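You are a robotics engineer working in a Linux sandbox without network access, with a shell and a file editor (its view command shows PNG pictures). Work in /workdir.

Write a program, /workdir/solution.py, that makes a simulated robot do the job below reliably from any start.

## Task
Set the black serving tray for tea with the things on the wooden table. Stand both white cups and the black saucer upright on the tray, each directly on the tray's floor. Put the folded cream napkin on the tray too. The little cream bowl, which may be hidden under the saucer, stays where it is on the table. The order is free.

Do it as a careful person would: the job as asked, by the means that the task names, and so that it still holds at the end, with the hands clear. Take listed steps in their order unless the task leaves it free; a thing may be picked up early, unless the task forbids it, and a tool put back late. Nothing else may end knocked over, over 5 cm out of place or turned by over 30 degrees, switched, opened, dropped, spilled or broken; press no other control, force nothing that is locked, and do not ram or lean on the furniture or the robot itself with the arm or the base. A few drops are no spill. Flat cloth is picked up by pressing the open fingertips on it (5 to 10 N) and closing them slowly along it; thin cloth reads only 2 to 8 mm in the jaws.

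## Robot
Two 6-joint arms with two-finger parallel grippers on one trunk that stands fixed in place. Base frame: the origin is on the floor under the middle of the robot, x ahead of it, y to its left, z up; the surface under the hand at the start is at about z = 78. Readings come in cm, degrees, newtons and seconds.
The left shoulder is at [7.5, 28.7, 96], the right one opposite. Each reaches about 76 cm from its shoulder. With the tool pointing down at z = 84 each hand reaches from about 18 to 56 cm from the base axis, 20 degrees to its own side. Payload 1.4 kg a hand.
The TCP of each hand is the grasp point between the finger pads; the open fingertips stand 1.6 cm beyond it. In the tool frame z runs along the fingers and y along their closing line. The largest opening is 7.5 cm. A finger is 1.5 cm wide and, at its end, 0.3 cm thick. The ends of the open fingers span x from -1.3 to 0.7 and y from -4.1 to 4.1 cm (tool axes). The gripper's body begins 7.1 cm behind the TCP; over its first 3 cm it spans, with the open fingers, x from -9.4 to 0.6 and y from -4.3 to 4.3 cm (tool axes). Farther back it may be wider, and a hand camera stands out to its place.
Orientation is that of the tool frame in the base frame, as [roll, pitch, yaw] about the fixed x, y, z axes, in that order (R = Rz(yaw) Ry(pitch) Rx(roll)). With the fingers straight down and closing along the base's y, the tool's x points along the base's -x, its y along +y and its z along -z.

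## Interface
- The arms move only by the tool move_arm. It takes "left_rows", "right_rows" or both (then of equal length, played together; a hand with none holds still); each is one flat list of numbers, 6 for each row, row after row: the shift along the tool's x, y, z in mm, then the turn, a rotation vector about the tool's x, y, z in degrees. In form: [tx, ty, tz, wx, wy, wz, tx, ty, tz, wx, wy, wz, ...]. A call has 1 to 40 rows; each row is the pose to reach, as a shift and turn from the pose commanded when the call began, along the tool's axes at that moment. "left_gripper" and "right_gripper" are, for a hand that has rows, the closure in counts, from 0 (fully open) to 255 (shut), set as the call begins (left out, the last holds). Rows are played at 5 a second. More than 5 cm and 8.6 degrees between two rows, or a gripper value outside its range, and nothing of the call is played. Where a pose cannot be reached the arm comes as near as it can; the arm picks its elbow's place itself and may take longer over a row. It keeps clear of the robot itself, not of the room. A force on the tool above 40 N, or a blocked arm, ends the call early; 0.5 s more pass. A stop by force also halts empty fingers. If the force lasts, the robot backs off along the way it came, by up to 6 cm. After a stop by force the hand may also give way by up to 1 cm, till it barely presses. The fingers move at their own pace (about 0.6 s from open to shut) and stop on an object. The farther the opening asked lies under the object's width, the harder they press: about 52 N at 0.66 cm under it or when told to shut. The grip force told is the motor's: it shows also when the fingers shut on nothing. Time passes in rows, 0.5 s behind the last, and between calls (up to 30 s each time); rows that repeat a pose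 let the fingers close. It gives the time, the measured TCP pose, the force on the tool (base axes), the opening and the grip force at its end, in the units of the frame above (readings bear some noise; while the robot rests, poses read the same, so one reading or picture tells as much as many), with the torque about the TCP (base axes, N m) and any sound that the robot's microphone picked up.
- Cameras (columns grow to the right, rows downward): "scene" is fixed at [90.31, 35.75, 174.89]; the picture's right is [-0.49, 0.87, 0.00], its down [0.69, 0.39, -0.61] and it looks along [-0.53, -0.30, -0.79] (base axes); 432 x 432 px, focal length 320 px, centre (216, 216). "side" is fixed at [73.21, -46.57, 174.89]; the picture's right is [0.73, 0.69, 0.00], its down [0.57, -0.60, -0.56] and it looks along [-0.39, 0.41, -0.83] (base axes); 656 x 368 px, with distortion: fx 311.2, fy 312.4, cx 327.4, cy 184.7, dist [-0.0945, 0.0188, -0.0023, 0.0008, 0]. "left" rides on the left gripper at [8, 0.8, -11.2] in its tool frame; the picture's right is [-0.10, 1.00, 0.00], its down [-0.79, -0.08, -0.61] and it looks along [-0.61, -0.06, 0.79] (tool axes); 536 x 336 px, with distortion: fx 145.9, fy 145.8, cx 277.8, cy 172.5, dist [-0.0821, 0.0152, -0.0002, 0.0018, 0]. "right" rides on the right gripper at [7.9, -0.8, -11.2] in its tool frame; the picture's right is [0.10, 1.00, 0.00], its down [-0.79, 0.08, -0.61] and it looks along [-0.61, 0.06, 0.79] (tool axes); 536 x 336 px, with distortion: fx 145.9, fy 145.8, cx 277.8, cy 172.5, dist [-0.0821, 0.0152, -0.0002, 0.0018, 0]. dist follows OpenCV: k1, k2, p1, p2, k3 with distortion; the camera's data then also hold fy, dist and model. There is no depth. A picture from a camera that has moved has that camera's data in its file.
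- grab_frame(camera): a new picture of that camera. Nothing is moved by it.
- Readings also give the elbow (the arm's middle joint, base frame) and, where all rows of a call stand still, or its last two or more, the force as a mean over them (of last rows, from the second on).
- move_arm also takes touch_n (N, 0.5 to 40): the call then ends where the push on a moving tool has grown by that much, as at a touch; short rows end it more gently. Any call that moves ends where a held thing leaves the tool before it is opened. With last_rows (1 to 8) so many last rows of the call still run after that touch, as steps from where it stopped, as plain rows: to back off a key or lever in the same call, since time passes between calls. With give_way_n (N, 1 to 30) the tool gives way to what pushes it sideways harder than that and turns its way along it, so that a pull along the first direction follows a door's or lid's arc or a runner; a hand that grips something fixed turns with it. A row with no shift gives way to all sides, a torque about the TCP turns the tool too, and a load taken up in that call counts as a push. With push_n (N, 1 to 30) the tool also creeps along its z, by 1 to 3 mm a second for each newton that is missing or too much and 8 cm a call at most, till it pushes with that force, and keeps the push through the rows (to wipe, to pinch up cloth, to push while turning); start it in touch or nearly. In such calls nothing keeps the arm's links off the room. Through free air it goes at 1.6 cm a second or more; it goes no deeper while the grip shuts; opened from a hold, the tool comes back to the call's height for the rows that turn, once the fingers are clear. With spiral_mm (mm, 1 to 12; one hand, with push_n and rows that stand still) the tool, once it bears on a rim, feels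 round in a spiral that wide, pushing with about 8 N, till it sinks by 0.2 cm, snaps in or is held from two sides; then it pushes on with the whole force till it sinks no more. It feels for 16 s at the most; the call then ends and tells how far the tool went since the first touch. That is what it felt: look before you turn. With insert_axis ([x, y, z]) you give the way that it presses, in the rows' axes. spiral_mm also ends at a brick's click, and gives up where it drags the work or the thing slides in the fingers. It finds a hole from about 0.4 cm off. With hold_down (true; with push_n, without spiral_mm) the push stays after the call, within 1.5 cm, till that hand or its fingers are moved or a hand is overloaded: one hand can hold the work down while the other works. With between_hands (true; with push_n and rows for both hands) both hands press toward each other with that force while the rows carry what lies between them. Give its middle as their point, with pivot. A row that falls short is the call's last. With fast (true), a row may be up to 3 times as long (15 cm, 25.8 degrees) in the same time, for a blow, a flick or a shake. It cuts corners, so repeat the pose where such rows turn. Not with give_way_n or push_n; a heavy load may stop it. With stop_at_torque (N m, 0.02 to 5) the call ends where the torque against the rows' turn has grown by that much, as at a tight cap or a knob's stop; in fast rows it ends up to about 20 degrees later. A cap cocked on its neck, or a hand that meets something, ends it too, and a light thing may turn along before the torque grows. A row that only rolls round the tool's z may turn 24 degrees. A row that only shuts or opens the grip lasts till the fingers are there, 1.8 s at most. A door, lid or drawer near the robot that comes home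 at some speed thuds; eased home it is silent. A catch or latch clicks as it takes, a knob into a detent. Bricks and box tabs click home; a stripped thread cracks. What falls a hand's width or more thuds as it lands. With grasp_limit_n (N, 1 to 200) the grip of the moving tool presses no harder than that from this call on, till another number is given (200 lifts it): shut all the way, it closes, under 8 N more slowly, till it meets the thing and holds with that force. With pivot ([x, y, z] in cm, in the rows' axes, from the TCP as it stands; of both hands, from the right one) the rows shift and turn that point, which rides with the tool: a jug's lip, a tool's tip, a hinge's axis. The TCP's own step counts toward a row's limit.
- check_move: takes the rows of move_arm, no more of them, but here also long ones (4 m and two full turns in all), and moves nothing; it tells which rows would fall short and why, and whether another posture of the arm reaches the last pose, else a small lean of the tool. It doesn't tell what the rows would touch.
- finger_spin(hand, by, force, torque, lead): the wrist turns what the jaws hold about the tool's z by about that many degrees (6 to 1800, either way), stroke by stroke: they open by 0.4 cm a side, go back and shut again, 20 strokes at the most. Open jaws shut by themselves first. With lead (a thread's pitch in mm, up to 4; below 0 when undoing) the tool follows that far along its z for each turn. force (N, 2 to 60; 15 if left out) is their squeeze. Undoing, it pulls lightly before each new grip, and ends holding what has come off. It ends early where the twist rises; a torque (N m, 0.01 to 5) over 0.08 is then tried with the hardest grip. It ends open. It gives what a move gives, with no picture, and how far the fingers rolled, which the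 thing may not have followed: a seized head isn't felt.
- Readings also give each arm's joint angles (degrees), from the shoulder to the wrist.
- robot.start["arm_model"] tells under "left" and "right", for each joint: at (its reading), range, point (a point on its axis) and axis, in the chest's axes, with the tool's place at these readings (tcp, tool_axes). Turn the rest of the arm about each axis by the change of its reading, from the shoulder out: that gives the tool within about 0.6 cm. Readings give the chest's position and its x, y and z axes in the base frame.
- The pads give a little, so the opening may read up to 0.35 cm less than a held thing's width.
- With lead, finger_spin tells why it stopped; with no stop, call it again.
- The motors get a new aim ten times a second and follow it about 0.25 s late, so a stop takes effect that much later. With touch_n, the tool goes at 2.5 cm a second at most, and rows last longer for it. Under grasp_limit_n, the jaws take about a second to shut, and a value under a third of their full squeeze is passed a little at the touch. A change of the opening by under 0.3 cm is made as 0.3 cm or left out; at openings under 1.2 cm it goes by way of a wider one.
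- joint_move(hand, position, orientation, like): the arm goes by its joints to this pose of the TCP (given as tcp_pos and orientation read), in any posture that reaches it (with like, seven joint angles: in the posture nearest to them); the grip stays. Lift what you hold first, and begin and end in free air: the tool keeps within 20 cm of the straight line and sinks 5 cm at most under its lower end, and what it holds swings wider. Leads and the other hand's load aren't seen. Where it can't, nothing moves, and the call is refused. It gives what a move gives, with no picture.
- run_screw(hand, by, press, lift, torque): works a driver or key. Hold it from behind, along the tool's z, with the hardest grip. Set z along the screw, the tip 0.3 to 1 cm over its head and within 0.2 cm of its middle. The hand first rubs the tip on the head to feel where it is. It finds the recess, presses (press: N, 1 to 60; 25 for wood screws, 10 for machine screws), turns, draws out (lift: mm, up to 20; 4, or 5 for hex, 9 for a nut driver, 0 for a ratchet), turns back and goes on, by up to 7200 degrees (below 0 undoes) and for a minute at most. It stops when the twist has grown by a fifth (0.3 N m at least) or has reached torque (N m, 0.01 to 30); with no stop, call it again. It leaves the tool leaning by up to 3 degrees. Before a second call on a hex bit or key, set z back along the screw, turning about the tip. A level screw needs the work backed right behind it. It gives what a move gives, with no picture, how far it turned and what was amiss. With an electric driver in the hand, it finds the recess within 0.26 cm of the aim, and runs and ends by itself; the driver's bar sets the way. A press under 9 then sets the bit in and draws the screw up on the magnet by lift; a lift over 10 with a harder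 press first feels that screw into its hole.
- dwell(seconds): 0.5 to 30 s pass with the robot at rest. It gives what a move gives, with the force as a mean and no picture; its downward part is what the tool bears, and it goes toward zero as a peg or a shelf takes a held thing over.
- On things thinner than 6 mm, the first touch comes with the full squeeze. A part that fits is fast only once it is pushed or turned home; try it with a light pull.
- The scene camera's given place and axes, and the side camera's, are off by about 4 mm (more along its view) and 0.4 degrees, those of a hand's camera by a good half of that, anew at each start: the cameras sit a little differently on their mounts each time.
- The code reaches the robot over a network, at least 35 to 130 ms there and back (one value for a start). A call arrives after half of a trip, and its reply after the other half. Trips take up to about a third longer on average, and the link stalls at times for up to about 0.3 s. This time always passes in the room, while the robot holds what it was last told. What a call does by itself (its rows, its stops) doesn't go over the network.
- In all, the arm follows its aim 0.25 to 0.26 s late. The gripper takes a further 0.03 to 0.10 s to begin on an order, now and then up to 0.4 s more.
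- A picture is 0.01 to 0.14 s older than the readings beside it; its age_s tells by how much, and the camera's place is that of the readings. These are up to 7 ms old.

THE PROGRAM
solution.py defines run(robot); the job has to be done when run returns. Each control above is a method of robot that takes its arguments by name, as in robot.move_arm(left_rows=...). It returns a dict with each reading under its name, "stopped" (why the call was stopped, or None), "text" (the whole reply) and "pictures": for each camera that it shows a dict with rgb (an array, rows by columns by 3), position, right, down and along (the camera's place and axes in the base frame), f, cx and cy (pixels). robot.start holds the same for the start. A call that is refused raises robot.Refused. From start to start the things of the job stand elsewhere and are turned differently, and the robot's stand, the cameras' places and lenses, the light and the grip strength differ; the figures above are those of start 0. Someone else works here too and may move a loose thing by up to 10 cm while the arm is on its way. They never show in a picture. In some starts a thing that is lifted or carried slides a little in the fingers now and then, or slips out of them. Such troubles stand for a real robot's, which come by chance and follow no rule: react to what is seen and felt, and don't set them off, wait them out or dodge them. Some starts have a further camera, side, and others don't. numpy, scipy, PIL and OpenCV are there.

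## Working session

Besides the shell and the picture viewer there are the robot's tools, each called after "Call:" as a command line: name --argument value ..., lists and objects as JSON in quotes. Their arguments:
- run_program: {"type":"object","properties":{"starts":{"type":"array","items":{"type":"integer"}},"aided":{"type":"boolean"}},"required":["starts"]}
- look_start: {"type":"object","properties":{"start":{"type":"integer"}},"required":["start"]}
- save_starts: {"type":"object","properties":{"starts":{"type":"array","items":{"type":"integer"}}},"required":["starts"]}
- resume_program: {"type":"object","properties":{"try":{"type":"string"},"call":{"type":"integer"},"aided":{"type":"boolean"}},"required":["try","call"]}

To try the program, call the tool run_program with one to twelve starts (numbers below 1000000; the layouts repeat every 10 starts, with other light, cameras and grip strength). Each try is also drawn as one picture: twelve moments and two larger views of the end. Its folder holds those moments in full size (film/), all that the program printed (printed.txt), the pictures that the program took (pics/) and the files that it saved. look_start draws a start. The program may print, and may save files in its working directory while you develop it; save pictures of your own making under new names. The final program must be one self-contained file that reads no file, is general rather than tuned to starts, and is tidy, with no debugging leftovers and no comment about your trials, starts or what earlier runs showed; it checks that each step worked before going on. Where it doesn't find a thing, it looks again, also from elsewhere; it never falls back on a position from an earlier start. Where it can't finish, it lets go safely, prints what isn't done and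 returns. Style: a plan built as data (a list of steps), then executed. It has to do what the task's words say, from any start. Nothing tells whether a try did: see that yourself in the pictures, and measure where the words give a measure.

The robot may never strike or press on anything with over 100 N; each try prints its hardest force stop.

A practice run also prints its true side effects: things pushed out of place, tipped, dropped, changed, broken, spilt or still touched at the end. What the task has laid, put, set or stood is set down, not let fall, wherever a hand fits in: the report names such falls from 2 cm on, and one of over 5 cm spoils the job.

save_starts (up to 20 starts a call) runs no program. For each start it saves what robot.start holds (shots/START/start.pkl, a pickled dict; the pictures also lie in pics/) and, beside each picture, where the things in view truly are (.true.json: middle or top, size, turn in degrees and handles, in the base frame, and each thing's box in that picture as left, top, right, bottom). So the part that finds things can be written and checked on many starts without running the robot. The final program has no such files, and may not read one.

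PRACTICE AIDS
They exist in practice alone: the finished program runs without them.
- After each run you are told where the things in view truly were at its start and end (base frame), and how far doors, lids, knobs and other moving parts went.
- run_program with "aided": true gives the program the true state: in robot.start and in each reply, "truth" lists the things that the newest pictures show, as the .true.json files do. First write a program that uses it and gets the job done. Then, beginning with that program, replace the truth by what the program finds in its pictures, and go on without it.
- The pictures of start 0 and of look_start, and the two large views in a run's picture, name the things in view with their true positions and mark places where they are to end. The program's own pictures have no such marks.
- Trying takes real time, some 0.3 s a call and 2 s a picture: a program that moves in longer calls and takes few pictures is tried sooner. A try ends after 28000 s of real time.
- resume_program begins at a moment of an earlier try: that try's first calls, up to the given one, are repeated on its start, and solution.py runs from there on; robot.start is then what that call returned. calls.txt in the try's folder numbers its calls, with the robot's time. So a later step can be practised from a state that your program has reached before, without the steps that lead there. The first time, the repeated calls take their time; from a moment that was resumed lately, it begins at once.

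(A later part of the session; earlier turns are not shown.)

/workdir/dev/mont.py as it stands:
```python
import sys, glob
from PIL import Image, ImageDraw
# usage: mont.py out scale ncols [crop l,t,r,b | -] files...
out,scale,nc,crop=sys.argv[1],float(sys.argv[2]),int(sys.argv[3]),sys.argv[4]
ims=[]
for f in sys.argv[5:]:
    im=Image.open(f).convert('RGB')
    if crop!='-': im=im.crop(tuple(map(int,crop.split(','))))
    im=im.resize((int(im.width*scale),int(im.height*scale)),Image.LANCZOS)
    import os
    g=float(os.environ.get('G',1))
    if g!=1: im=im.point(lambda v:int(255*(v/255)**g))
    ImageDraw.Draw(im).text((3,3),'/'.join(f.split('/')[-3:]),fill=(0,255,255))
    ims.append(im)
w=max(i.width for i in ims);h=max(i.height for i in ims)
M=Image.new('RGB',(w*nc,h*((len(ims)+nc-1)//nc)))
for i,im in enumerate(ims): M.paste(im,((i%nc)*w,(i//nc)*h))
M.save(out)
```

```bash
cd /workdir/runs/004_start0; sed -e "s/'size': \[[^]]*\], //; s/'name': //; s/ q \[.*stop/ stop/; s/None \[\]//" printed.txt | grep -v bowl | cut -c1-170 | head -62;  cd pics; G=0.7 python3 /workdir/dev/mont.py /tmp/a.png 2 4 170,0,400,230 $(ls *_right.png | tail -8)
```

```text
1 x right t 2.0 p [ 39.45 -47.01  97.9 ] o [166.1, 13.6, 143.4] F [-6.2, 5.1, -3.6] T [-0.02, 0.01, 0.05] w 3.99 0.1 stop 
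     err [-0.55 -0.01 -0.1 ] [-0.18  0.63  0.05]
2 pre0 right t 4.2 p [ 46.47 -38.9   89.91] o [120.0, 1.6, 139.9] F [-0.5, -0.6, 3.8] T [-0.07, 0.06, 0.0] w 3.99 0.0 stop 
     err [ 0.69 -0.3   0.61] [-1.03 -1.22 -0.1 ]
3 pre right t 5.2 p [ 45.77 -38.45  85.43] o [120.0, -0.7, 140.0] F [0.1, -0.3, 1.5] T [-0.03, 0.1, -0.01] w 3.99 0.2 stop 
     err [-0.01  0.15  0.13] [ 0.45  0.54 -0.  ]
4 in right t 6.8 p [ 48.67 -35.03  82.9 ] o [119.0, -0.1, 140.4] F [-0.9, -0.5, 2.8] T [0.05, 0.02, 0.06] w 3.99 0.0 stop 
     err [0.11 0.26 0.1 ] [ 0.83 -0.56  0.4 ]
5 in2 right t 7.6 p [ 48.6  -35.17  82.58] o [119.8, 0.1, 140.0] F [0.2, -1.4, 0.8] T [0.1, -0.02, -0.01] w 3.99 0.0 stop 
     err [ 0.04  0.12 -0.22] [ 0.09 -0.21  0.  ]
7 close right t 11.3 p [ 48.54 -35.26  82.36] o [120.4, 0.0, 139.7] F [-0.6, -0.7, 0.9] T [-0.08, 0.04, -0.01] w 0.45 32.1 stop 
     TRUE {'saucer', 'centre': [52.9, -30.2, 82.3], 'yaw': -90.0, 'tilt': 4, 'foot_top_z': [80.5, 84.1]}
     TRUE {'saucer', 'centre': [52.9, -30.2, 82.3], 'yaw': -90.0, 'tilt': 4, 'foot_top_z': [80.5, 84.1]}
9 lift right t 13.2 p [ 47.81 -35.03  83.72] o [121.9, -2.0, 139.7] F [-0.6, 0.6, -4.5] T [-0.01, 0.04, 0.04] w 0.45 31.5 stop 
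     err [-0.73  0.23 -1.64] [-0.16  2.75 -0.27]
     TRUE {'saucer', 'centre': [52.1, -30.0, 83.3], 'yaw': -90.0, 'tilt': 3, 'foot_top_z': [81.7, 84.9]}
11 wait right t 15.5 p [ 47.83 -35.03  83.73] o [121.9, -2.0, 139.7] F [-0.7, 0.3, -3.6] T [0.0, 0.03, -0.03] w 0.45 31.7 stop 
     TRUE {'saucer', 'centre': [52.1, -30.0, 83.3], 'yaw': -90.0, 'tilt': 3, 'foot_top_z': [81.7, 84.9]}
12 down right t 17.2 p [ 48.74 -35.54  83.6 ] o [120.8, 1.4, 139.7] F [-2.6, 1.5, 0.1] T [-0.13, 0.13, 0.04] w 0.45 31.9 stop 
     err [ 0.18 -0.25  0.8 ] [-1.51 -0.55 -0.31]
     TRUE {'saucer', 'centre': [53.1, -30.5, 83.4], 'yaw': -90.0, 'tilt': 3, 'foot_top_z': [81.7, 85.1]}
13 open right t 19.6 p [ 48.85 -35.39  83.92] o [119.7, 1.1, 139.8] F [-1.7, 2.3, 1.5] T [-0.09, 0.13, -0.05] w 2.97 0.6 stop 
     TRUE {'saucer', 'centre': [53.0, -30.5, 82.1], 'yaw': -89.0, 'tilt': 0, 'foot_top_z': [81.0, 83.3]}
14 back right t 21.3 p [ 45.96 -38.61  85.14] o [119.0, -0.1, 140.4] F [3.6, -4.7, -2.4] T [-0.04, 0.17, -0.05] w 2.97 0.1 stop 
     err [ 0.18 -0.01 -0.16] [ 0.83 -0.56  0.4 ]
     TRUE {'saucer', 'centre': [53.0, -30.6, 82.1], 'yaw': -89.0, 'tilt': 0, 'foot_top_z': [81.0, 83.3]}
16 pre0 right t 22.6 p [ 46.09 -38.61  90.33] o [134.0, -0.3, 140.1] F [-5.4, 4.2, -1.9] T [0.05, -0.09, 0.0] w 3.95 0.0 stop 
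     err [-0.2  -0.02 -0.01] [ 0.96 -0.41  0.1 ]
17 pre right t 23.6 p [ 46.72 -38.82  87.35] o [134.7, 1.5, 140.2] F [2.2, -3.3, 0.9] T [0.07, 0.0, 0.01] w 3.95 0.1 stop 
     err [ 0.43 -0.23  1.01] [-0.73 -1.34  0.2 ]
18 in right t 25.4 p [ 48.69 -35.87  82.72] o [135.2, -0.1, 140.0] F [3.7, -3.0, 1.0] T [0.1, 0.03, 0.11] w 3.95 0.2 stop 
     err [ 0.13  0.02 -0.08] [-0.09  0.21  0.  ]
19 in2 right t 26.2 p [ 48.53 -35.84  82.58] o [135.3, -0.4, 139.8] F [3.0, -2.4, 0.3] T [0.02, -0.01, 0.06] w 3.95 0.0 stop 
     err [-0.03  0.05 -0.22] [ 0.03  0.5  -0.2 ]
21 close right t 30.1 p [ 48.74 -35.51  83.08] o [133.1, -0.6, 140.2] F [0.8, -0.8, 1.0] T [0.16, -0.15, -0.02] w 0.56 31.6 stop 
     TRUE {'saucer', 'centre': [53.0, -30.6, 82.2], 'yaw': -90.0, 'tilt': 1, 'foot_top_z': [80.8, 83.6]}
     TRUE {'saucer', 'centre': [53.0, -30.6, 82.2], 'yaw': -90.0, 'tilt': 1, 'foot_top_z': [80.8, 83.6]}
23 lift right t 32.0 p [ 48.11 -35.61  84.67] o [136.9, -0.8, 139.7] F [2.3, -2.6, -3.0] T [0.1, -0.15, 0.04] w 0.45 26.7 stop 
     err [-0.63 -0.1  -1.41] [-0.94  1.84 -0.29]
     TRUE {'saucer', 'centre': [52.4, -30.9, 82.5], 'yaw': -90.0, 'tilt': 12, 'foot_top_z': [79.2, 85.8]}
25 wait right t 34.3 p [ 48.12 -35.6   84.68] o [136.9, -0.8, 139.7] F [1.4, -1.7, -2.3] T [0.11, -0.1, 0.05] w 0.45 27.0 stop 
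     TRUE {'saucer', 'centre': [52.4, -30.9, 82.5], 'yaw': -90.0, 'tilt': 12, 'foot_top_z': [79.2, 85.8]}
26 down right t 36.3 p [ 48.77 -35.83  84.31] o [135.0, 0.9, 140.0] F [-1.8, 1.2, 2.6] T [0.06, 0.02, -0.03] w 0.45 26.4 stop 
     err [0.21 0.06 1.51] [-0.58 -0.69 -0.  ]
     TRUE {'saucer', 'centre': [53.1, -30.9, 82.5], 'yaw': -90.0, 'tilt': 10, 'foot_top_z': [79.5, 85.5]}
27 open right t 38.9 p [ 48.78 -35.91  84.16] o [134.9, 0.7, 140.0] F [-4.0, 2.6, 1.8] T [0.1, 0.04, -0.01] w 2.97 0.7 stop 
     TRUE {'saucer', 'centre': [52.7, -31.2, 82.2], 'yaw': -90.0, 'tilt': 1, 'foot_top_z': [80.9, 83.4]}
28 back right t 40.5 p [ 45.94 -38.55  84.87] o [136.3, -0.8, 139.8] F [4.2, -1.8, -3.1] T [-0.05, 0.06, -0.03] w 2.97 0.1 stop 
     err [-0.35  0.04 -1.47] [-0.48  1.45 -0.19]
     TRUE {'saucer', 'centre': [52.7, -31.2, 82.1], 'yaw': -90.0, 'tilt': 0, 'foot_top_z': [81.0, 83.3]}
```

View /tmp/a.png

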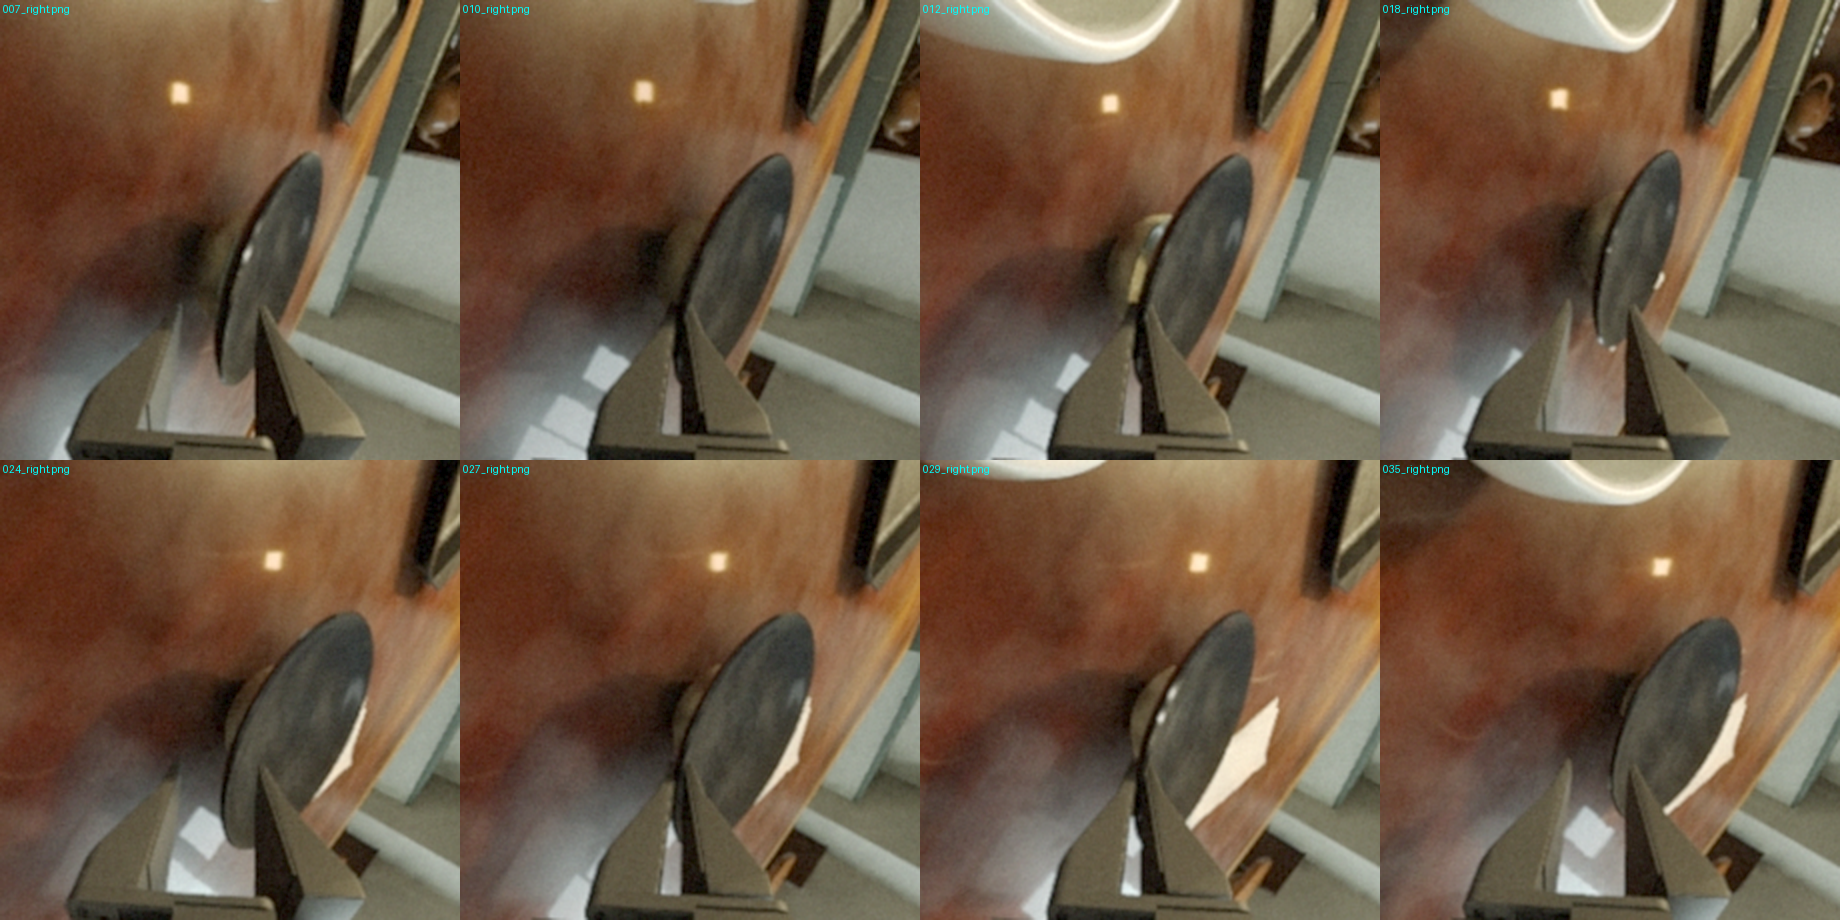

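```bash
cd /workdir/dev && cat > lib1.py <<'EOF'
import numpy as np, pickle, time
from scipy.spatial.transform import Rotation as Rot
np.set_printoptions(precision=2,suppress=True,linewidth=160)
def unit(v):
    v=np.asarray(v,float); return v/np.linalg.norm(v)
def rot(axis,deg): return Rot.from_rotvec(unit(axis)*np.radians(deg)).as_matrix()
DOWN=np.diag([-1.,1.,-1.])
def frame(head,tilt=0,roll=0):
    return rot([0,0,1],head)@rot([0,1,0],-tilt)@DOWN@rot([0,0,1],roll)
def hv(deg): return np.array([np.cos(np.radians(deg)),np.sin(np.radians(deg)),0])
Z=np.array([0,0,1.])
def counts(w): return int(round(255*(1-w/7.5)))
UP,FORE,BEND=26.4,25.224,13.76
def ik(p,R,by):
    x,z=R[:,0],R[:,2]
    d=p-16.65*z-4.4*x-np.array([6,by,96])
    az=np.arctan2(d[1],d[0]); er=np.array([np.cos(az),np.sin(az),0]); et=np.cross(Z,er)
    side=np.arcsin(z@et); pitch=np.arctan2(-z[2],z@er)
    x0=-np.sin(pitch)*er-np.cos(pitch)*Z; y0=np.cross(z,x0)
    roll=np.arctan2(x@y0,x@x0)
    r=np.hypot(d[0],d[1])-7.4*np.cos(pitch)-2; h=d[2]+7.4*np.sin(pitch); D=np.hypot(r,h)
    el=np.arccos(np.clip((D*D-UP**2-FORE**2)/(2*UP*FORE),-1,1))
    sh=np.arctan2(r,h)-np.arctan2(FORE*np.sin(el),UP+FORE*np.cos(el))
    az,sh,el,pitch,side,roll=np.degrees([az,sh,el,pitch,side,roll])
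    el+=BEND
    return np.array([az,sh,el,pitch-sh-el+90,side,roll])
def fk(q,by):
    az,sh,el,wp,side,roll=q
    er=hv(az); et=np.cross(Z,er)
    def dirn(a): a=np.radians(a); return np.cos(a)*er-np.sin(a)*Z
    pitch=sh+el-90+wp
    w=np.array([6,by,96])+2*er+UP*dirn(sh-90)+FORE*dirn(sh+el-90-BEND)+7.4*dirn(pitch)
    s,r=np.radians([side,roll])
    z=np.cos(s)*dirn(pitch)+np.sin(s)*et; x0=dirn(pitch+90); y0=np.cross(z,x0)
    x=np.cos(r)*x0+np.sin(r)*y0
    return w+16.65*z+4.4*x,np.column_stack([x,np.cross(z,x),z])
LOG=[]
class Arm:
    def __init__(s,robot,hand):
        s.robot=robot; s.h=hand; s.r=robot.start; s.by=30 if hand=='left' else -30
        s.cp,s.cR=s.p,s.R
    def __getitem__(s,k): return s.r[s.h+'_'+k]
    @property
    def p(s): return np.array(s['tcp_pos'])
    @property
    def R(s): return Rot.from_euler('xyz',s['orientation'],degrees=True).as_matrix()
    def line(s,pa,Ra,pb,Rb,step,turn):
        pb=np.array(pb,float); w=Rot.from_matrix(Ra.T@Rb).as_rotvec()
        n=int(max(1,np.ceil(np.linalg.norm(pb-pa)/step),np.ceil(np.degrees(np.linalg.norm(w))/turn)))
        return [(pa+(pb-pa)*i/n,Ra@Rot.from_rotvec(w*i/n).as_matrix()) for i in range(1,n+1)]
    def play(s,poses,grip=None,tag='',**kw):
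        rows=[np.r_[10*s.cR.T@(p-s.cp),np.degrees(Rot.from_matrix(s.cR.T@R).as_rotvec())] for p,R in poses]
        a={s.h+'_rows':[float(v) for r in rows for v in r]}
        if grip is not None: a[s.h+'_gripper']=int(grip)
        q0=ik(s.p,s.R,s.by)
        s.r=s.robot.move_arm(**a,**kw); s.cp,s.cR=poses[-1]; LOG.append((tag,s.r))
        q=ik(s.p,s.R,s.by)
        print(len(LOG),tag,'t',s.r['time'],'p',s.p,'e',s.p-s.cp,'dq',(q-q0).round(0),'lag',(ik(s.cp,s.cR,s.by)-q).round(1),'F',s['force'],'w',s['width'],s['finger_force'],s.r['stopped'] or '')
        extra=[l for l in s.r['text'].split('\n') if not l.startswith(('time','left_','right_','chest','left joints','right joints'))]
        if extra: print('     ',extra)
        return s.r
    def go(s,p,R=None,grip=None,step=3.0,turn=6.0,hold=0,tag='',**kw):
        R=s.cR if R is None else R
        poses=s.line(s.cp,s.cR,p,R,step,turn); poses+=[poses[-1]]*hold
        return s.play(poses,grip,tag,**kw)
    def still(s,n,grip=None,tag='',**kw): return s.play([(s.cp,s.cR)]*n,grip,tag,**kw)
def save():
    pickle.dump(LOG,open('log.pkl','wb'))
def snap(robot,c,tag=''):
    r=robot.grab_frame(camera=c); LOG.append((tag,r)); return r
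def T(r,name):
    for t in r['truth']:
        if t['name']==name: return t
def show(r,*names):
    for n in names:
        t=T(r,n); print('     TRUE',*[v for k,v in t.items() if k not in('box','size','handles')] if t else [n+' unseen'])
EOF
python3 -c "
from lib1 import *
L=pickle.load(open('../runs/003_start0/log.pkl','rb'))
for t,r in L:
    if 'time' in r:
        p=np.array(r['right_tcp_pos']);R=Rot.from_euler('xyz',r['right_orientation'],degrees=True).as_matrix()
        q=ik(p,R,-30); print(q.round(1),r['right_joint angles'],np.abs(fk(q,-30)[0]-p).max().round(3),np.abs(fk(q,-30)[1]-R).max().round(4))
" | sed -n '2p;3p;8p;9p;11p'
cat > e4.py <<'EOF'
def run(robot):
    L,A=Arm(robot,'left'),Arm(robot,'right')
    R=frame(-30,0)
    A.go([35,-52,95],R)
    A.go([35,-52,86],R); A.still(5)
    A.go([35,-52,92],R); A.still(5)
    A.go([35,-52,86],R,step=1)
    A.go([42,-56,86],R,step=1)
    A.go([35,-52,86],R,step=1)
    A.go([38,-47,86],frame(-10,10,30),step=1)
    A.go([35,-52,86],R,step=1)
    A.go([35,-52,86],frame(-30,20,-30),step=1)
    A.go([35,-52,86],R,step=1)
    A.go([35,-52,83],R,step=1,grip=255)
    for n in (3,6):
        A.go([35,-52,77],R,step=0.4,touch_n=n,tag='touch%d'%n)
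        A.cp,A.cR=A.p,A.R
        A.still(4)
        A.go(A.cp+4*Z,R,step=1)
        A.go(A.cp-1*Z,R,step=1)
    for i in range(8):
        A.go(A.cp-0.6*Z,R,hold=2,tag='dn')
    A.go(A.cp+6*Z,R,step=1)
    A.go(A.cp-3*Z,R,step=1)
    A.still(20,push_n=6,tag='push')
    A.still(3)
    A.cp,A.cR=A.p,A.R
    A.go(A.cp+6*Z,R,step=1)
    A.go(A.cp-3*Z,R,step=1)
    save()
EOF
cat lib1.py e4.py > ../solution.py
```

```text
[30.4 28.5 75.1 76.3  0.3 30.2] [30.3, 28.5, 0.0, 75.1, 76.3, 89.7, 30.2] 0.0 0.0
[ 38.9  26.5  79.9  74.3  -0.1 -50.6] [38.9, 26.5, 0.0, 80.0, 74.3, 90.1, -50.6] 0.0 0.0
[ 0.1 46.8 50.9 72.4  0.1 -0.1] [0.0, 46.8, 0.0, 51.0, 72.3, 89.8, -0.1] 0.0 0.0
[ 6.3 52.2 53.4 34.9 -3.8  4.7] [6.3, 52.3, 0.0, 53.3, 35.0, 93.8, 4.7] 0.0 0.0
[-37.7  50.   79.6  46.1  60.    5.5] [-37.6, 50.0, 0.0, 79.6, 46.0, 30.0, 5.5] 0.0 0.0
```

Call:
run_program --starts '[0]' --aided true

```text
start 0: the program ran to its end; ended at 56 s after 35 calls; force stops 0; side effects: none; picture: runs/005_start0/film.png
truly, at the start (base frame, cm): saucer middle [53.0, -30.0, 82.1], turned -90.0 degrees; tray top [44.5, 11.0, 78.3], turned -11.0 degrees; small cup middle [42.1, 47.3, 81.1], turned 54.0 degrees; large cup middle [32.7, -29.5, 81.4], turned 135.0 degrees; napkin middle [72.9, -23.9, 78.2], its own corners [[71.5, -12.8, 78.1], [72.8, -13.4, 78.4], [71.4, -13.3, 78.2], [73.6, -12.9, 78.2]], 27% lying open; serving tray middle [44.5, 11.0, 79.2], turned -11.0 degrees; tasting bowl middle [53.0, -30.0, 79.5], turned -90.0 degrees
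truly, at the end (base frame, cm): saucer middle [53.0, -30.0, 82.1], turned -90.0 degrees; tray top [44.5, 11.0, 78.3], turned -11.0 degrees; small cup middle [42.1, 47.3, 81.1], turned 54.0 degrees; large cup middle [32.7, -29.5, 81.4], turned 135.0 degrees; napkin middle [72.9, -23.9, 78.2], its own corners [[71.5, -12.8, 78.1], [72.8, -13.4, 78.4], [71.4, -13.3, 78.2], [73.6, -12.9, 78.2]], 27% lying open; serving tray middle [44.5, 11.0, 79.2], turned -11.0 degrees; tasting bowl middle [53.0, -30.0, 79.5], turned -90.0 degrees
2, 0.2] w 0.0 35.2 
20  t 34.1 p [ 34.75 -51.76  83.  ] e [-0.35  0.29 -1.01] dq [ 0. -3. -2.  6. -0.  0.] lag [-0.  -0.7 -1.5  1.4 -0.  -0. ] F [-2.1, 1.5, -1.6] w 0.0 35.6 
21  t 34.9 p [ 35.04 -52.14  82.8 ] e [-0.06 -0.09 -0.21] dq [-0.  0.  0. -1.  0. -0.] lag [ 0.2  0.2 -0.7  1.  -0.   0.1] F [2.2, -0.6, 1.0] w 0.0 35.4 
22 dn t 36.1 p [ 35.13 -52.18  82.63] e [ 0.03 -0.13  0.22] dq [ 0. -0.  0. -1. -0.  0.] lag [ 0.1  0.7 -0.5  0.6  0.   0. ] F [0.0, -0.4, 1.8] w 0.0 35.1 
23 dn t 37.3 p [ 35.1  -52.17  82.08] e [ 0.   -0.12  0.27] dq [-0.  1.  0. -1. -0. -0.] lag [ 0.1  0.8 -0.5  0.4  0.   0. ] F [1.4, -0.2, 1.1] w 0.0 35.6 
24 dn t 38.5 p [ 35.05 -52.14  81.47] e [-0.05 -0.09  0.26] dq [-0.  0.  1. -1.  0. -0.] lag [ 0.1  1.  -0.8  0.7  0.   0. ] F [-0.2, 0.0, 1.4] w 0.0 35.2 
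25 dn t 39.7 p [ 35.12 -52.14  80.87] e [ 0.02 -0.09  0.26] dq [ 0.  1. -0. -1.  0. -0.] lag [ 0.1  0.6 -0.2  0.2 -0.1  0.1] F [0.0, 0.2, 1.5] w 0.0 34.7 
26 dn t 40.9 p [ 35.21 -52.2   80.24] e [ 0.11 -0.15  0.23] dq [ 0.  1.  0. -1. -0.  0.] lag [ 0.1  0.5 -0.2  0.4  0.   0.1] F [-0.2, -0.2, 2.6] w 0.0 35.0 
27 dn t 42.1 p [ 35.29 -52.21  79.81] e [ 0.19 -0.16  0.4 ] dq [ 0.  1.  0. -1. -0.  0.] lag [ 0.   0.6  0.1 -0.   0.   0. ] F [0.3, -0.2, 2.6] w 0.0 35.6 
28 dn t 43.3 p [ 35.28 -52.23  79.79] e [ 0.18 -0.18  0.98] dq [-0.  0.  0. -0.  0. -0.] lag [ 0.   1.2  0.5 -1.   0.   0. ] F [0.5, -0.7, 5.1] w 0.0 35.5 
29 dn t 44.5 p [ 35.29 -52.22  79.77] e [ 0.19 -0.17  1.56] dq [ 0.  0.  0. -0. -0.  0.] lag [ 0.   1.9  0.8 -2.   0.   0. ] F [0.4, -0.7, 9.1] w 0.0 35.4 
30  t 46.3 p [ 34.74 -51.76  83.12] e [-0.36  0.29 -1.09] dq [ 0. -3. -3.  7.  0.  0.] lag [-0.  -0.8 -1.5  1.4  0.  -0. ] F [0.1, 0.0, -1.5] w 0.0 35.6 
31  t 47.5 p [ 35.22 -52.26  81.28] e [ 0.12 -0.21  0.07] dq [-0.  2.  2. -5. -0. -0.] lag [ 0.1  0.3 -0.2  0.6  0.   0. ] F [1.3, -0.3, 2.6] w 0.0 35.2 
32 push t 52.0 p [ 35.25 -52.32  79.78] e [ 0.15 -0.27 -1.43] dq [-0.  2.  1. -3.  0. -0.] lag [ 0.2 -1.3 -1.2  3.4  0.   0.1] F [1.8, -1.2, 8.5] w 0.0 35.5 
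33  t 53.2 p [ 35.25 -52.32  79.78] e [ 0.15 -0.27 -1.43] dq [0. 0. 0. 0. 0. 0.] lag [ 0.2 -1.3 -1.2  3.4  0.   0.1] F [1.0, -0.4, 9.0] w 0.0 35.0 
34  t 55.0 p [ 34.85 -51.83  83.43] e [-0.4   0.49 -2.35] dq [ 0. -3. -4.  9.  0.  0.] lag [-0.2 -2.  -2.7  3.2 -0.  -0.3] F [3.9, -3.3, -2.6] w 0.0 35.5 
35  t 56.3 p [ 35.23 -52.25  81.55] e [-0.02  0.07 -1.23] dq [-0.  2.  1. -4.  0. -0.] lag [-0.  -1.3 -0.9  1.9 -0.1 -0.1] F [-4.2, 3.7, 1.0] w 0.0 35.4
```

```bash
cd /workdir/runs/; d=$(ls -d * | tail -1); head -28 $d/printed.txt | tr -s ' '
```

```text
1 t 1.6 p [ 34.57 -51.91 95.06] e [-0.43 0.09 0.06] dq [ -1. 25. -22. -2. 1. 29.] lag [ 0.1 0.8 -1.2 0.2 0.2 0.5] F [-6.9, 6.0, -2.9] w 7.49 0.1 
2 t 2.8 p [ 34.83 -52.1 86.58] e [-0.17 -0.1 0.58] dq [ -0. 3. 15. -19. 0. 0.] lag [ 0.2 1.3 -0.5 -0. 0.2 0.3] F [-1.6, 1.1, 3.3] w 7.49 0.0 
3 t 4.4 p [ 34.83 -52.09 86.58] e [-0.17 -0.09 0.58] dq [ 0. 0. -0. 0. -0. 0.] lag [ 0.1 1.2 -0.4 -0.1 0.2 0.2] F [-0.7, 0.6, 2.4] w 7.49 0.2 
4 t 5.4 p [ 34.56 -51.95 91.43] e [-0.44 0.05 -0.57] dq [-0. -1. -9. 12. 0. 0.] lag [ 0.2 -0.2 -1.1 0.4 0.2 0.1] F [-3.4, 3.6, -2.3] w 7.49 0.0 
5 t 7.0 p [ 34.58 -51.95 91.45] e [-0.42 0.05 -0.55] dq [ 0. -0. 0. -0. 0. 0.] lag [ 0.2 -0.2 -1.2 0.4 0.2 0.1] F [-0.5, -0.3, -2.2] w 7.49 0.2 
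6 t 8.8 p [ 34.87 -52.13 86.6 ] e [-0.13 -0.13 0.6 ] dq [ 0. 2. 8. -11. -0. -0.] lag [ 0.2 1. -0. -0.4 0.2 0.2] F [0.3, -1.0, 2.1] w 7.49 0.0 
7 t 11.2 p [ 41.74 -56.26 86.31] e [-0.26 -0.26 0.31] dq [ 1. 21. -36. 15. 0. 1.] lag [ 0.4 0.6 -0.3 -0. 0.2 0.4] F [-9.0, 7.0, -0.2] w 7.49 0.1 
8 t 13.6 p [ 35.09 -51.93 85.53] e [ 0.09 0.07 -0.47] dq [ -1. -19. 35. -15. 0. -0.] lag [-0.2 -1.1 0.5 -0.1 0.2 -0.4] F [7.1, -4.7, -0.4] w 7.49 0.0 
9 t 15.3 p [ 37.86 -47.21 85.78] e [-0.14 -0.21 -0.22] dq [ 5. -9. 13. -13. 3. 15.] lag [ 0.2 -0.8 0.6 -0.6 0.3 0.4] F [5.4, -4.7, -0.5] w 7.49 0.0 
10 t 17.1 p [ 35.01 -51.68 86.08] e [0.01 0.32 0.08] dq [ -5. 7. -12. 13. -3. -15.] lag [-0.1 0.7 -0.8 0.4 -0.5 -0.2] F [-4.1, 2.5, -1.5] w 7.49 0.1 
11 t 18.9 p [ 34.86 -52.06 85.84] e [-0.14 -0.06 -0.16] dq [ 2. -17. 26. -28. 1. -27.] lag [ 0.2 -0.5 0.3 -0.5 0.2 -0.3] F [3.8, -3.0, 1.5] w 7.49 0.0 
12 t 20.7 p [ 35.06 -51.8 86.09] e [0.06 0.2 0.09] dq [ -2. 17. -26. 28. -1. 27.] lag [-0.4 0.6 -0.7 0.5 0.1 0.1] F [-0.2, 0.5, 0.2] w 7.49 0.1 
13 t 21.9 p [ 35.14 -51.93 83.44] e [0.14 0.07 0.44] dq [-0. 2. 3. -5. 0. 0.] lag [-0.2 0.6 0.1 -0.4 -0. 0.1] F [-4.8, 3.1, 2.7] w 0.0 35.4 
14 touch3 t 22.9 p [ 35.02 -51.88 83.34] e [0.02 0.12 6.34] dq [-0. 0. -0. 0. -0. -0.] lag [ -0.2 6.8 4.5 -11.4 0. 0.1] F [-1.7, 1.4, -0.1] w 0.0 35.8 stopped in row 2 (right hand): the force on the tool changed by as much as was asked; the commanded pose now lies on the row's line, as far along as the tool got
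 ["stopped in row 2 (right hand): the force on the tool changed by as much as was asked; the commanded pose now lies on the row's line, as far along as the tool got"]
15 t 24.3 p [ 35.03 -51.85 83.34] e [0.01 0.03 0. ] dq [ 0. -0. 0. -0. 0. 0.] lag [-0. 0. -0. 0. -0. -0.] F [0.0, -0.3, -1.3] w 0.0 34.9 
16 t 25.7 p [ 34.87 -51.76 86.82] e [-0.15 0.12 -0.52] dq [-0. -2. -4. 7. 0. 0.] lag [-0. -0.7 -0.3 0.2 -0. 0.1] F [0.5, 0.7, -1.9] w 0.0 35.6 
17 t 26.5 p [ 35.2 -52.05 86.66] e [ 0.18 -0.17 0.32] dq [-0. 0. 0. -1. 0. -0.] lag [ 0. -0.1 1. -0.7 -0. 0.1] F [3.2, -1.7, 0.9] w 0.0 35.1 
18 touch6 t 31.3 p [ 35.1 -52.05 80.01] e [ 0.1 -0.05 3.01] dq [ -0. 6. 7. -12. -0. -0.] lag [-0. 3.4 2. -5.2 -0. 0.1] F [-1.0, 0.6, 1.0] w 0.0 36.0 stopped in row 21 (right hand): the force on the tool changed by as much as was asked; the commanded pose now lies on the row's line, as far along as the tool got
 ["stopped in row 21 (right hand): the force on the tool changed by as much as was asked; the commanded pose now lies on the row's line, as far along as the tool got"]
19 t 32.7 p [ 35.13 -52.08 79.99] e [ 0.03 -0.03 -0.02] dq [-0. 0. 0. -0. 0. -0.] lag [ 0. -0. -0. 0.1 -0. 0. ] F [1.3, -1.2, 0.2] w 0.0 35.2 
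20 t 34.1 p [ 34.75 -51.76 83. ] e [-0.35 0.29 -1.01] dq [ 0. -3. -2. 6. -0. 0.] lag [-0. -0.7 -1.5 1.4 -0. -0. ] F [-2.1, 1.5, -1.6] w 0.0 35.6 
21 t 34.9 p [ 35.04 -52.14 82.8 ] e [-0.06 -0.09 -0.21] dq [-0. 0. 0. -1. 0. -0.] lag [ 0.2 0.2 -0.7 1. -0. 0.1] F [2.2, -0.6, 1.0] w 0.0 35.4 
22 dn t 36.1 p [ 35.13 -52.18 82.63] e [ 0.03 -0.13 0.22] dq [ 0. -0. 0. -1. -0. 0.] lag [ 0.1 0.7 -0.5 0.6 0. 0. ] F [0.0, -0.4, 1.8] w 0.0 35.1 
23 dn t 37.3 p [ 35.1 -52.17 82.08] e [ 0. -0.12 0.27] dq [-0. 1. 0. -1. -0. -0.] lag [ 0.1 0.8 -0.5 0.4 0. 0. ] F [1.4, -0.2, 1.1] w 0.0 35.6 
24 dn t 38.5 p [ 35.05 -52.14 81.47] e [-0.05 -0.09 0.26] dq [-0. 0. 1. -1. 0. -0.] lag [ 0.1 1. -0.8 0.7 0. 0. ] F [-0.2, 0.0, 1.4] w 0.0 35.2 
25 dn t 39.7 p [ 35.12 -52.14 80.87] e [ 0.02 -0.09 0.26] dq [ 0. 1. -0. -1. 0. -0.] lag [ 0.1 0.6 -0.2 0.2 -0.1 0.1] F [0.0, 0.2, 1.5] w 0.0 34.7 
26 dn t 40.9 p [ 35.21 -52.2 80.24] e [ 0.11 -0.15 0.23] dq [ 0. 1. 0. -1. -0. 0.] lag [ 0.1 0.5 -0.2 0.4 0. 0.1] F [-0.2, -0.2, 2.6] w 0.0 35.0 
```

```bash
cd /workdir/dev && python3 - <<'EOF'
s=open('lib1.py').read()
a=s.index('class Arm:'); b=s.index('def save():')
new='''LAG=np.array([0.2,0.65,0.5,0.25,0.2,0.2])
def line(pa,Ra,pb,Rb,step,turn):
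    pb=np.array(pb,float); w=Rot.from_matrix(Ra.T@Rb).as_rotvec()
    n=int(max(1,np.ceil(np.linalg.norm(pb-pa)/step),np.ceil(np.degrees(np.linalg.norm(w))/turn)))
    return [(pa+(pb-pa)*i/n,Ra@Rot.from_rotvec(w*i/n).as_matrix()) for i in range(1,n+1)]
class Arm:
    def __init__(s,robot,hand):
        s.robot=robot; s.h=hand; s.r=robot.start; s.by=30 if hand=='left' else -30
        s.s=np.zeros(6)
    def __getitem__(s,k): return s.r[s.h+'_'+k]
    @property
    def p(s): return np.array(s['tcp_pos'])
    @property
    def R(s): return Rot.from_euler('xyz',s['orientation'],degrees=True).as_matrix()
    def send(s,rows,grip=None,tag='',goal=None,**kw):
        a={s.h+'_rows':[float(v) for r in rows for v in r]}
        if grip is not None: a[s.h+'_gripper']=int(grip)
        s.r=s.robot.move_arm(**a,**kw); LOG.append((tag,s.r))
        e='' if goal is None else 'e %s %s'%(s.p-goal[0],np.degrees(Rot.from_matrix(s.R@goal[1].T).as_rotvec()).round(1))
        print(len(LOG),tag,'t',s.r['time'],'p',s.p,e,'F',s['force'],'w',s['width'],s['finger_force'])
        extra=[l for l in s.r['text'].split('\\n') if not l.startswith(('time','left_','right_','chest','left joints','right joints'))]
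        if extra: print('     ',extra)
        return s.r
    def play(s,poses,grip=None,tag='',**kw):
        q=ik(s.p,s.R,s.by); p0,R0=fk(q+LAG*s.s,s.by); rows=[]
        for p,R in poses:
            qn=ik(p,R,s.by); s.s=np.clip(s.s+(qn-q)/0.5,-1,1); q=qn
            pc,Rc=fk(q+LAG*s.s,s.by)
            rows.append(np.r_[10*R0.T@(pc-p0),np.degrees(Rot.from_matrix(R0.T@Rc).as_rotvec())])
        return s.send(rows,grip,tag,poses[-1],**kw)
    def go(s,p,R=None,grip=None,step=3.0,turn=5.0,hold=0,tag='',fix=0,**kw):
        R=s.R if R is None else R; p=np.array(p,float)
        poses=line(s.p,s.R,p,R,step,turn); poses+=[poses[-1]]*hold
        r=s.play(poses,grip,tag,**kw)
        for i in range(fix):
            if np.linalg.norm(s.p-p)<0.25: break
            r=s.play([(p,R)]*2,None,tag+'+')
        return r
    def still(s,n,grip=None,tag='',**kw): return s.send([np.zeros(6)]*n,grip,tag,**kw)
    def nudge(s,d,n=2,hold=2,grip=None,tag='',**kw):
        v=np.r_[10*s.R.T@np.array(d,float),0,0,0]
        return s.send([v*(i+1)/n for i in range(n)]+[v]*hold,grip,tag,**kw)
'''
open('lib2.py','w').write(s[:a]+new+s[b:])
EOF
cat > e5.py <<'EOF'
def run(robot):
    L,A=Arm(robot,'left'),Arm(robot,'right')
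    L.go([25,35,97],frame(10),tag='park')
    c=np.array(T(robot.start,'saucer')['centre']); c[2]=81.0
    head=50; tilt=57
    A.go([40,-47,98],frame(10,20,45),tag='x',grip=counts(3.5))
    R=frame(head,tilt,90); g=c-6.8*hv(head)+1.75*Z
    A.go(g-5*R[:,2]+4*Z,R,tag='pre0')
    A.go(g-5*R[:,2],R,tag='pre',fix=1)
    A.go(g,R,step=1,tag='in',fix=1)
    r=A.still(8,grip=255,tag='close',grasp_limit_n=40); show(r,'saucer','tasting bowl')
    r=A.go(g+8*Z,R,step=1,tag='lift',fix=1); show(r,'saucer','tasting bowl')
    h2=55; c2=np.array([38,10,78.3]); R2=frame(h2,tilt,90); g2=c2-6.8*hv(h2)+1.75*Z
    r=A.go([45,-15,91],R2,tag='carry');show(r,'saucer')
    r=A.go(g2+6*Z,R2,tag='carry',fix=1);show(r,'saucer')
    r=A.go(g2+1.5*Z,R2,step=1,tag='low',fix=1);show(r,'saucer')
    for i in range(5):
        r=A.nudge([0,0,-0.5],tag='dn');show(r,'saucer','serving tray')
    snap(robot,'right');snap(robot,'side')
    r=A.still(6,grip=counts(1.5),tag='open'); show(r,'saucer')
    r=A.go(A.p-4*R2[:,2],R2,step=0.7,tag='back'); show(r,'saucer','serving tray')
    A.go(A.p+10*Z,R2,tag='up')
    A.go([55,-22,95],frame(10,40,0),tag='tonap',grip=0)
    snap(robot,'side')
    save()
EOF
cat lib2.py e5.py > ../solution.py
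cat > pr.sh <<'EOF'
#!/bin/bash
cd /workdir/runs; d=${1:-$(ls -d * | tail -1)}; tr -s ' ' < $d/printed.txt | sed 's/\[ /[/g' | cut -c1-${W:-220}
EOF
chmod +x pr.sh
```

```text
(no output)
```

Call:
run_program --starts '[0]' --aided true

```text
start 0: the program ran to its end; ended at 41 s after 26 calls; force stops 0; side effects: none; picture: runs/006_start0/film.png
truly, at the start (base frame, cm): saucer middle [53.0, -30.0, 82.1], turned -90.0 degrees; tray top [44.5, 11.0, 78.3], turned -11.0 degrees; small cup middle [42.1, 47.3, 81.1], turned 54.0 degrees; large cup middle [32.7, -29.5, 81.4], turned 135.0 degrees; napkin middle [72.9, -23.9, 78.2], its own corners [[71.5, -12.8, 78.1], [72.8, -13.4, 78.4], [71.4, -13.3, 78.2], [73.6, -12.9, 78.2]], 27% lying open; serving tray middle [44.5, 11.0, 79.2], turned -11.0 degrees; tasting bowl middle [53.0, -30.0, 79.5], turned -90.0 degrees
truly, at the end (base frame, cm): saucer middle [38.2, 10.4, 79.4], turned -87.0 degrees; tray top [44.5, 11.0, 78.3], turned -10.0 degrees; small cup middle [42.1, 47.3, 81.1], turned 54.0 degrees; large cup middle [32.7, -29.5, 81.4], turned 135.0 degrees; napkin middle [72.9, -23.9, 78.2], its own corners [[71.5, -12.8, 78.1], [72.8, -13.4, 78.4], [71.4, -13.3, 78.2], [73.6, -12.9, 78.2]], 27% lying open; tasting bowl middle [53.0, -30.0, 79.5], turned -90.0 degrees; serving tray middle [44.5, 11.0, 79.2], turned -10.0 degrees; teaspoon middle [21.5, 71.5, 86.7], turned -4.0 degrees; teaspoon middle [22.0, 76.2, 86.7], turned 3.0 degrees
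5] [-1.6  1.5 -0.4] F [-3.3, 2.9, -3.7] w 0.45 44.2
9 lift+ t 17.5 p [ 48.63 -35.29  90.92] e [ 0.   -0.08  0.17] [-0.9  0.1 -0.2] F [1.0, -0.5, -3.7] w 0.45 44.2
     TRUE saucer [53.1, -30.4, 90.3] -90.0 1 [89.1, 91.6]
     TRUE tasting bowl [53.0, -30.0, 79.5] -90.0 0 [78.0, 81.0]
10 carry t 19.5 p [ 44.3  -14.84  91.32] e [-0.7   0.16  0.32] [0.5 0.4 0.1] F [4.9, -1.7, -3.2] w 0.45 44.0
     TRUE saucer [48.2, -9.3, 91.5] -85.0 2 [90.0, 93.0]
11 carry t 21.7 p [33.94  3.54 85.37] e [-0.16 -0.89 -0.68] [-2.4  0.9  0.7] F [-1.7, -2.9, 0.7] w 0.45 44.1
12 carry+ t 22.7 p [34.4   4.39 86.34] e [ 0.3  -0.04  0.29] [ 0.4 -0.5 -0.3] F [-1.1, -2.1, 0.8] w 0.45 43.7
     TRUE saucer [38.3, 10.0, 86.9] -86.0 3 [85.1, 88.6]
13 low t 24.3 p [33.91  4.72 81.29] e [-0.19  0.29 -0.26] [-0.3  0.7 -0.1] F [-1.0, -1.1, 1.2] w 0.45 44.0
14 low+ t 25.3 p [33.97  4.45 81.31] e [-0.13  0.02 -0.24] [-0.3 -0.  -0.1] F [2.1, 1.9, -5.1] w 0.45 43.9
     TRUE saucer [37.7, 10.2, 81.7] -86.0 2 [80.2, 83.3]
15 dn t 26.7 p [34.14  4.5  81.44]  F [-0.6, -0.3, 0.8] w 0.45 43.6
     TRUE saucer [37.9, 10.2, 82.0] -86.0 3 [80.3, 83.7]
     TRUE serving tray [44.5, 11.0, 79.2] -11.0 0 [78.0, 80.3]
16 dn t 28.1 p [34.12  4.39 80.78]  F [-1.7, 0.1, 0.8] w 0.45 43.9
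     TRUE saucer [37.9, 10.1, 81.3] -86.0 3 [79.6, 82.9]
     TRUE serving tray [44.5, 11.0, 79.2] -11.0 0 [78.0, 80.3]
17 dn t 29.5 p [34.05  4.32 80.15]  F [-1.8, -0.4, 1.6] w 0.45 43.6
     TRUE saucer [37.8, 10.0, 80.6] -86.0 3 [79.0, 82.2]
     TRUE serving tray [44.5, 11.0, 79.2] -11.0 0 [78.0, 80.3]
18 dn t 30.9 p [34.02  4.26 79.69]  F [-1.0, -1.0, 1.2] w 0.45 43.8
     TRUE saucer [37.8, 10.0, 80.2] -86.0 3 [78.6, 81.7]
     TRUE serving tray [44.5, 11.0, 79.2] -11.0 0 [78.0, 80.3]
19 dn t 32.3 p [34.07  4.25 79.2 ]  F [-2.8, -0.9, 1.1] w 0.45 44.0
     TRUE saucer [37.9, 9.9, 79.7] -86.0 3 [78.1, 81.2]
     TRUE serving tray [44.5, 11.0, 79.2] -11.0 0 [78.0, 80.3]
22 open t 34.6 p [34.57  4.73 80.11]  F [-1.5, -1.0, 0.3] w 1.47 0.2
     TRUE saucer [38.2, 10.3, 79.7] -85.0 3 [78.0, 81.4]
23 back t 36.4 p [33.21  2.47 83.12] e [0.56 0.49 0.83] [ 2.  -1.7 -0.1] F [0.8, 2.9, -2.7] w 1.47 0.0
     TRUE saucer [38.2, 10.4, 79.4] -87.0 0 [78.3, 80.6]
     TRUE serving tray [44.5, 11.0, 79.2] -10.0 0 [78.0, 80.3]
24 up t 37.8 p [33.57  2.66 93.26] e [0.36 0.19 0.14] [ 0.2 -0.   0.3] F [-0.1, -0.4, -3.9] w 1.47 0.0
25 tonap t 41.2 p [ 54.69 -22.01  94.65] e [-0.31 -0.01 -0.35] [-0.3  0.9 -0.1] F [-8.2, -0.3, -1.9] w 7.49 0.1
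```

```bash
cd /workdir/dev; ./pr.sh | head -30; tail -3 ../runs/006*/calls.txt
```

```text
1 park t 2.4 p [24.65 35.29 96.92] e [-0.35 0.29 -0.08] [-0. 0.6 0.1] F [-2.4, -2.0, -0.9] w 7.49 0.0
2 x t 4.8 p [39.96 -47.02 97.98] e [-0.04 -0.02 -0.02] [0.1 0.2 0.4] F [-3.3, 1.9, -0.1] w 3.5 0.0
3 pre0 t 7.2 p [45.85 -38.53 89.35] e [-0.08 -0.11 -0.12] [-0.4 0. -0.3] F [0.0, -0.2, 1.7] w 3.5 0.2
4 pre t 8.2 p [45.87 -38.43 85.48] e [-0.06 -0.01 0.01] [0.1 0.6 0. ] F [0.0, -1.5, 2.9] w 3.5 0.0
5 in t 10.0 p [48.84 -35.09 82.92] e [0.21 0.12 0.17] [0.6 -0.5 -0. ] F [-0.1, -2.0, 1.7] w 3.5 0.0
6 in+ t 11.0 p [48.48 -35.07 82.57] e [-0.15 0.14 -0.18] [0.1 0.2 -0.1] F [3.0, -2.7, -0.7] w 3.5 0.1
7 close t 14.0 p [48.42 -34.99 82.59] F [0.5, 0.0, 1.6] w 0.45 43.6
 TRUE saucer [52.9, -30.1, 82.2] -90.0 1 [80.8, 83.6]
 TRUE tasting bowl [53.0, -30.0, 79.6] -90.0 1 [77.9, 81.2]
8 lift t 16.5 p [48.6 -35.44 89.6 ] e [-0.03 -0.23 -1.15] [-1.6 1.5 -0.4] F [-3.3, 2.9, -3.7] w 0.45 44.2
9 lift+ t 17.5 p [48.63 -35.29 90.92] e [0. -0.08 0.17] [-0.9 0.1 -0.2] F [1.0, -0.5, -3.7] w 0.45 44.2
 TRUE saucer [53.1, -30.4, 90.3] -90.0 1 [89.1, 91.6]
 TRUE tasting bowl [53.0, -30.0, 79.5] -90.0 0 [78.0, 81.0]
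10 carry t 19.5 p [44.3 -14.84 91.32] e [-0.7 0.16 0.32] [0.5 0.4 0.1] F [4.9, -1.7, -3.2] w 0.45 44.0
 TRUE saucer [48.2, -9.3, 91.5] -85.0 2 [90.0, 93.0]
11 carry t 21.7 p [33.94 3.54 85.37] e [-0.16 -0.89 -0.68] [-2.4 0.9 0.7] F [-1.7, -2.9, 0.7] w 0.45 44.1
12 carry+ t 22.7 p [34.4 4.39 86.34] e [0.3 -0.04 0.29] [0.4 -0.5 -0.3] F [-1.1, -2.1, 0.8] w 0.45 43.7
 TRUE saucer [38.3, 10.0, 86.9] -86.0 3 [85.1, 88.6]
13 low t 24.3 p [33.91 4.72 81.29] e [-0.19 0.29 -0.26] [-0.3 0.7 -0.1] F [-1.0, -1.1, 1.2] w 0.45 44.0
14 low+ t 25.3 p [33.97 4.45 81.31] e [-0.13 0.02 -0.24] [-0.3 -0. -0.1] F [2.1, 1.9, -5.1] w 0.45 43.9
 TRUE saucer [37.7, 10.2, 81.7] -86.0 2 [80.2, 83.3]
15 dn t 26.7 p [34.14 4.5 81.44] F [-0.6, -0.3, 0.8] w 0.45 43.6
 TRUE saucer [37.9, 10.2, 82.0] -86.0 3 [80.3, 83.7]
 TRUE serving tray [44.5, 11.0, 79.2] -11.0 0 [78.0, 80.3]
16 dn t 28.1 p [34.12 4.39 80.78] F [-1.7, 0.1, 0.8] w 0.45 43.9
 TRUE saucer [37.9, 10.1, 81.3] -86.0 3 [79.6, 82.9]
 TRUE serving tray [44.5, 11.0, 79.2] -11.0 0 [78.0, 80.3]
17 dn t 29.5 p [34.05 4.32 80.15] F [-1.8, -0.4, 1.6] w 0.45 43.6
 TRUE saucer [37.8, 10.0, 80.6] -86.0 3 [79.0, 82.2]
 TRUE serving tray [44.5, 11.0, 79.2] -11.0 0 [78.0, 80.3]
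24 37.8 s move_arm
25 41.2 s move_arm
26 41.3 s grab_frame
```

```bash
cd /workdir/dev && cat > e6.py <<'EOF'
def run(robot):
    L,A=Arm(robot,'left'),Arm(robot,'right')
    n=T(robot.start,'napkin'); c=np.array(n['centre']); c[2]=78.4
    head=-15; tilt=42
    R=frame(head,tilt,0)
    tip=c-1.0*hv(head)
    g=tip-R@np.array([-0.3,0,1.6])
    print(ik(g,R,-30))
    A.go(g+8*Z,R,tag='over',fix=1)
    A.go(g+1.5*Z,R,step=1,tag='low',fix=1)
    snap(robot,'right')
    ax=list(map(float,R.T@-Z))
    r=A.still(15,push_n=6,insert_axis=ax,tag='push'); show(r,'napkin','tasting bowl')
    snap(robot,'right')
    r=A.still(15,grip=255,push_n=6,insert_axis=ax,grasp_limit_n=7,tag='close'); show(r,'napkin')
    r=A.still(5,grip=255,grasp_limit_n=40,tag='close'); show(r,'napkin')
    snap(robot,'right');snap(robot,'side')
    r=A.go(A.p+5*Z,R,step=0.7,tag='lift'); show(r,'napkin')
    snap(robot,'right');snap(robot,'side')
    r=A.go(A.p+10*Z-4*hv(0),R,step=1,tag='lift'); show(r,'napkin')
    snap(robot,'right');snap(robot,'side');snap(robot,'scene')
    save()
EOF
cat lib2.py e6.py > ../solution.py
```

```text
(no output)
```

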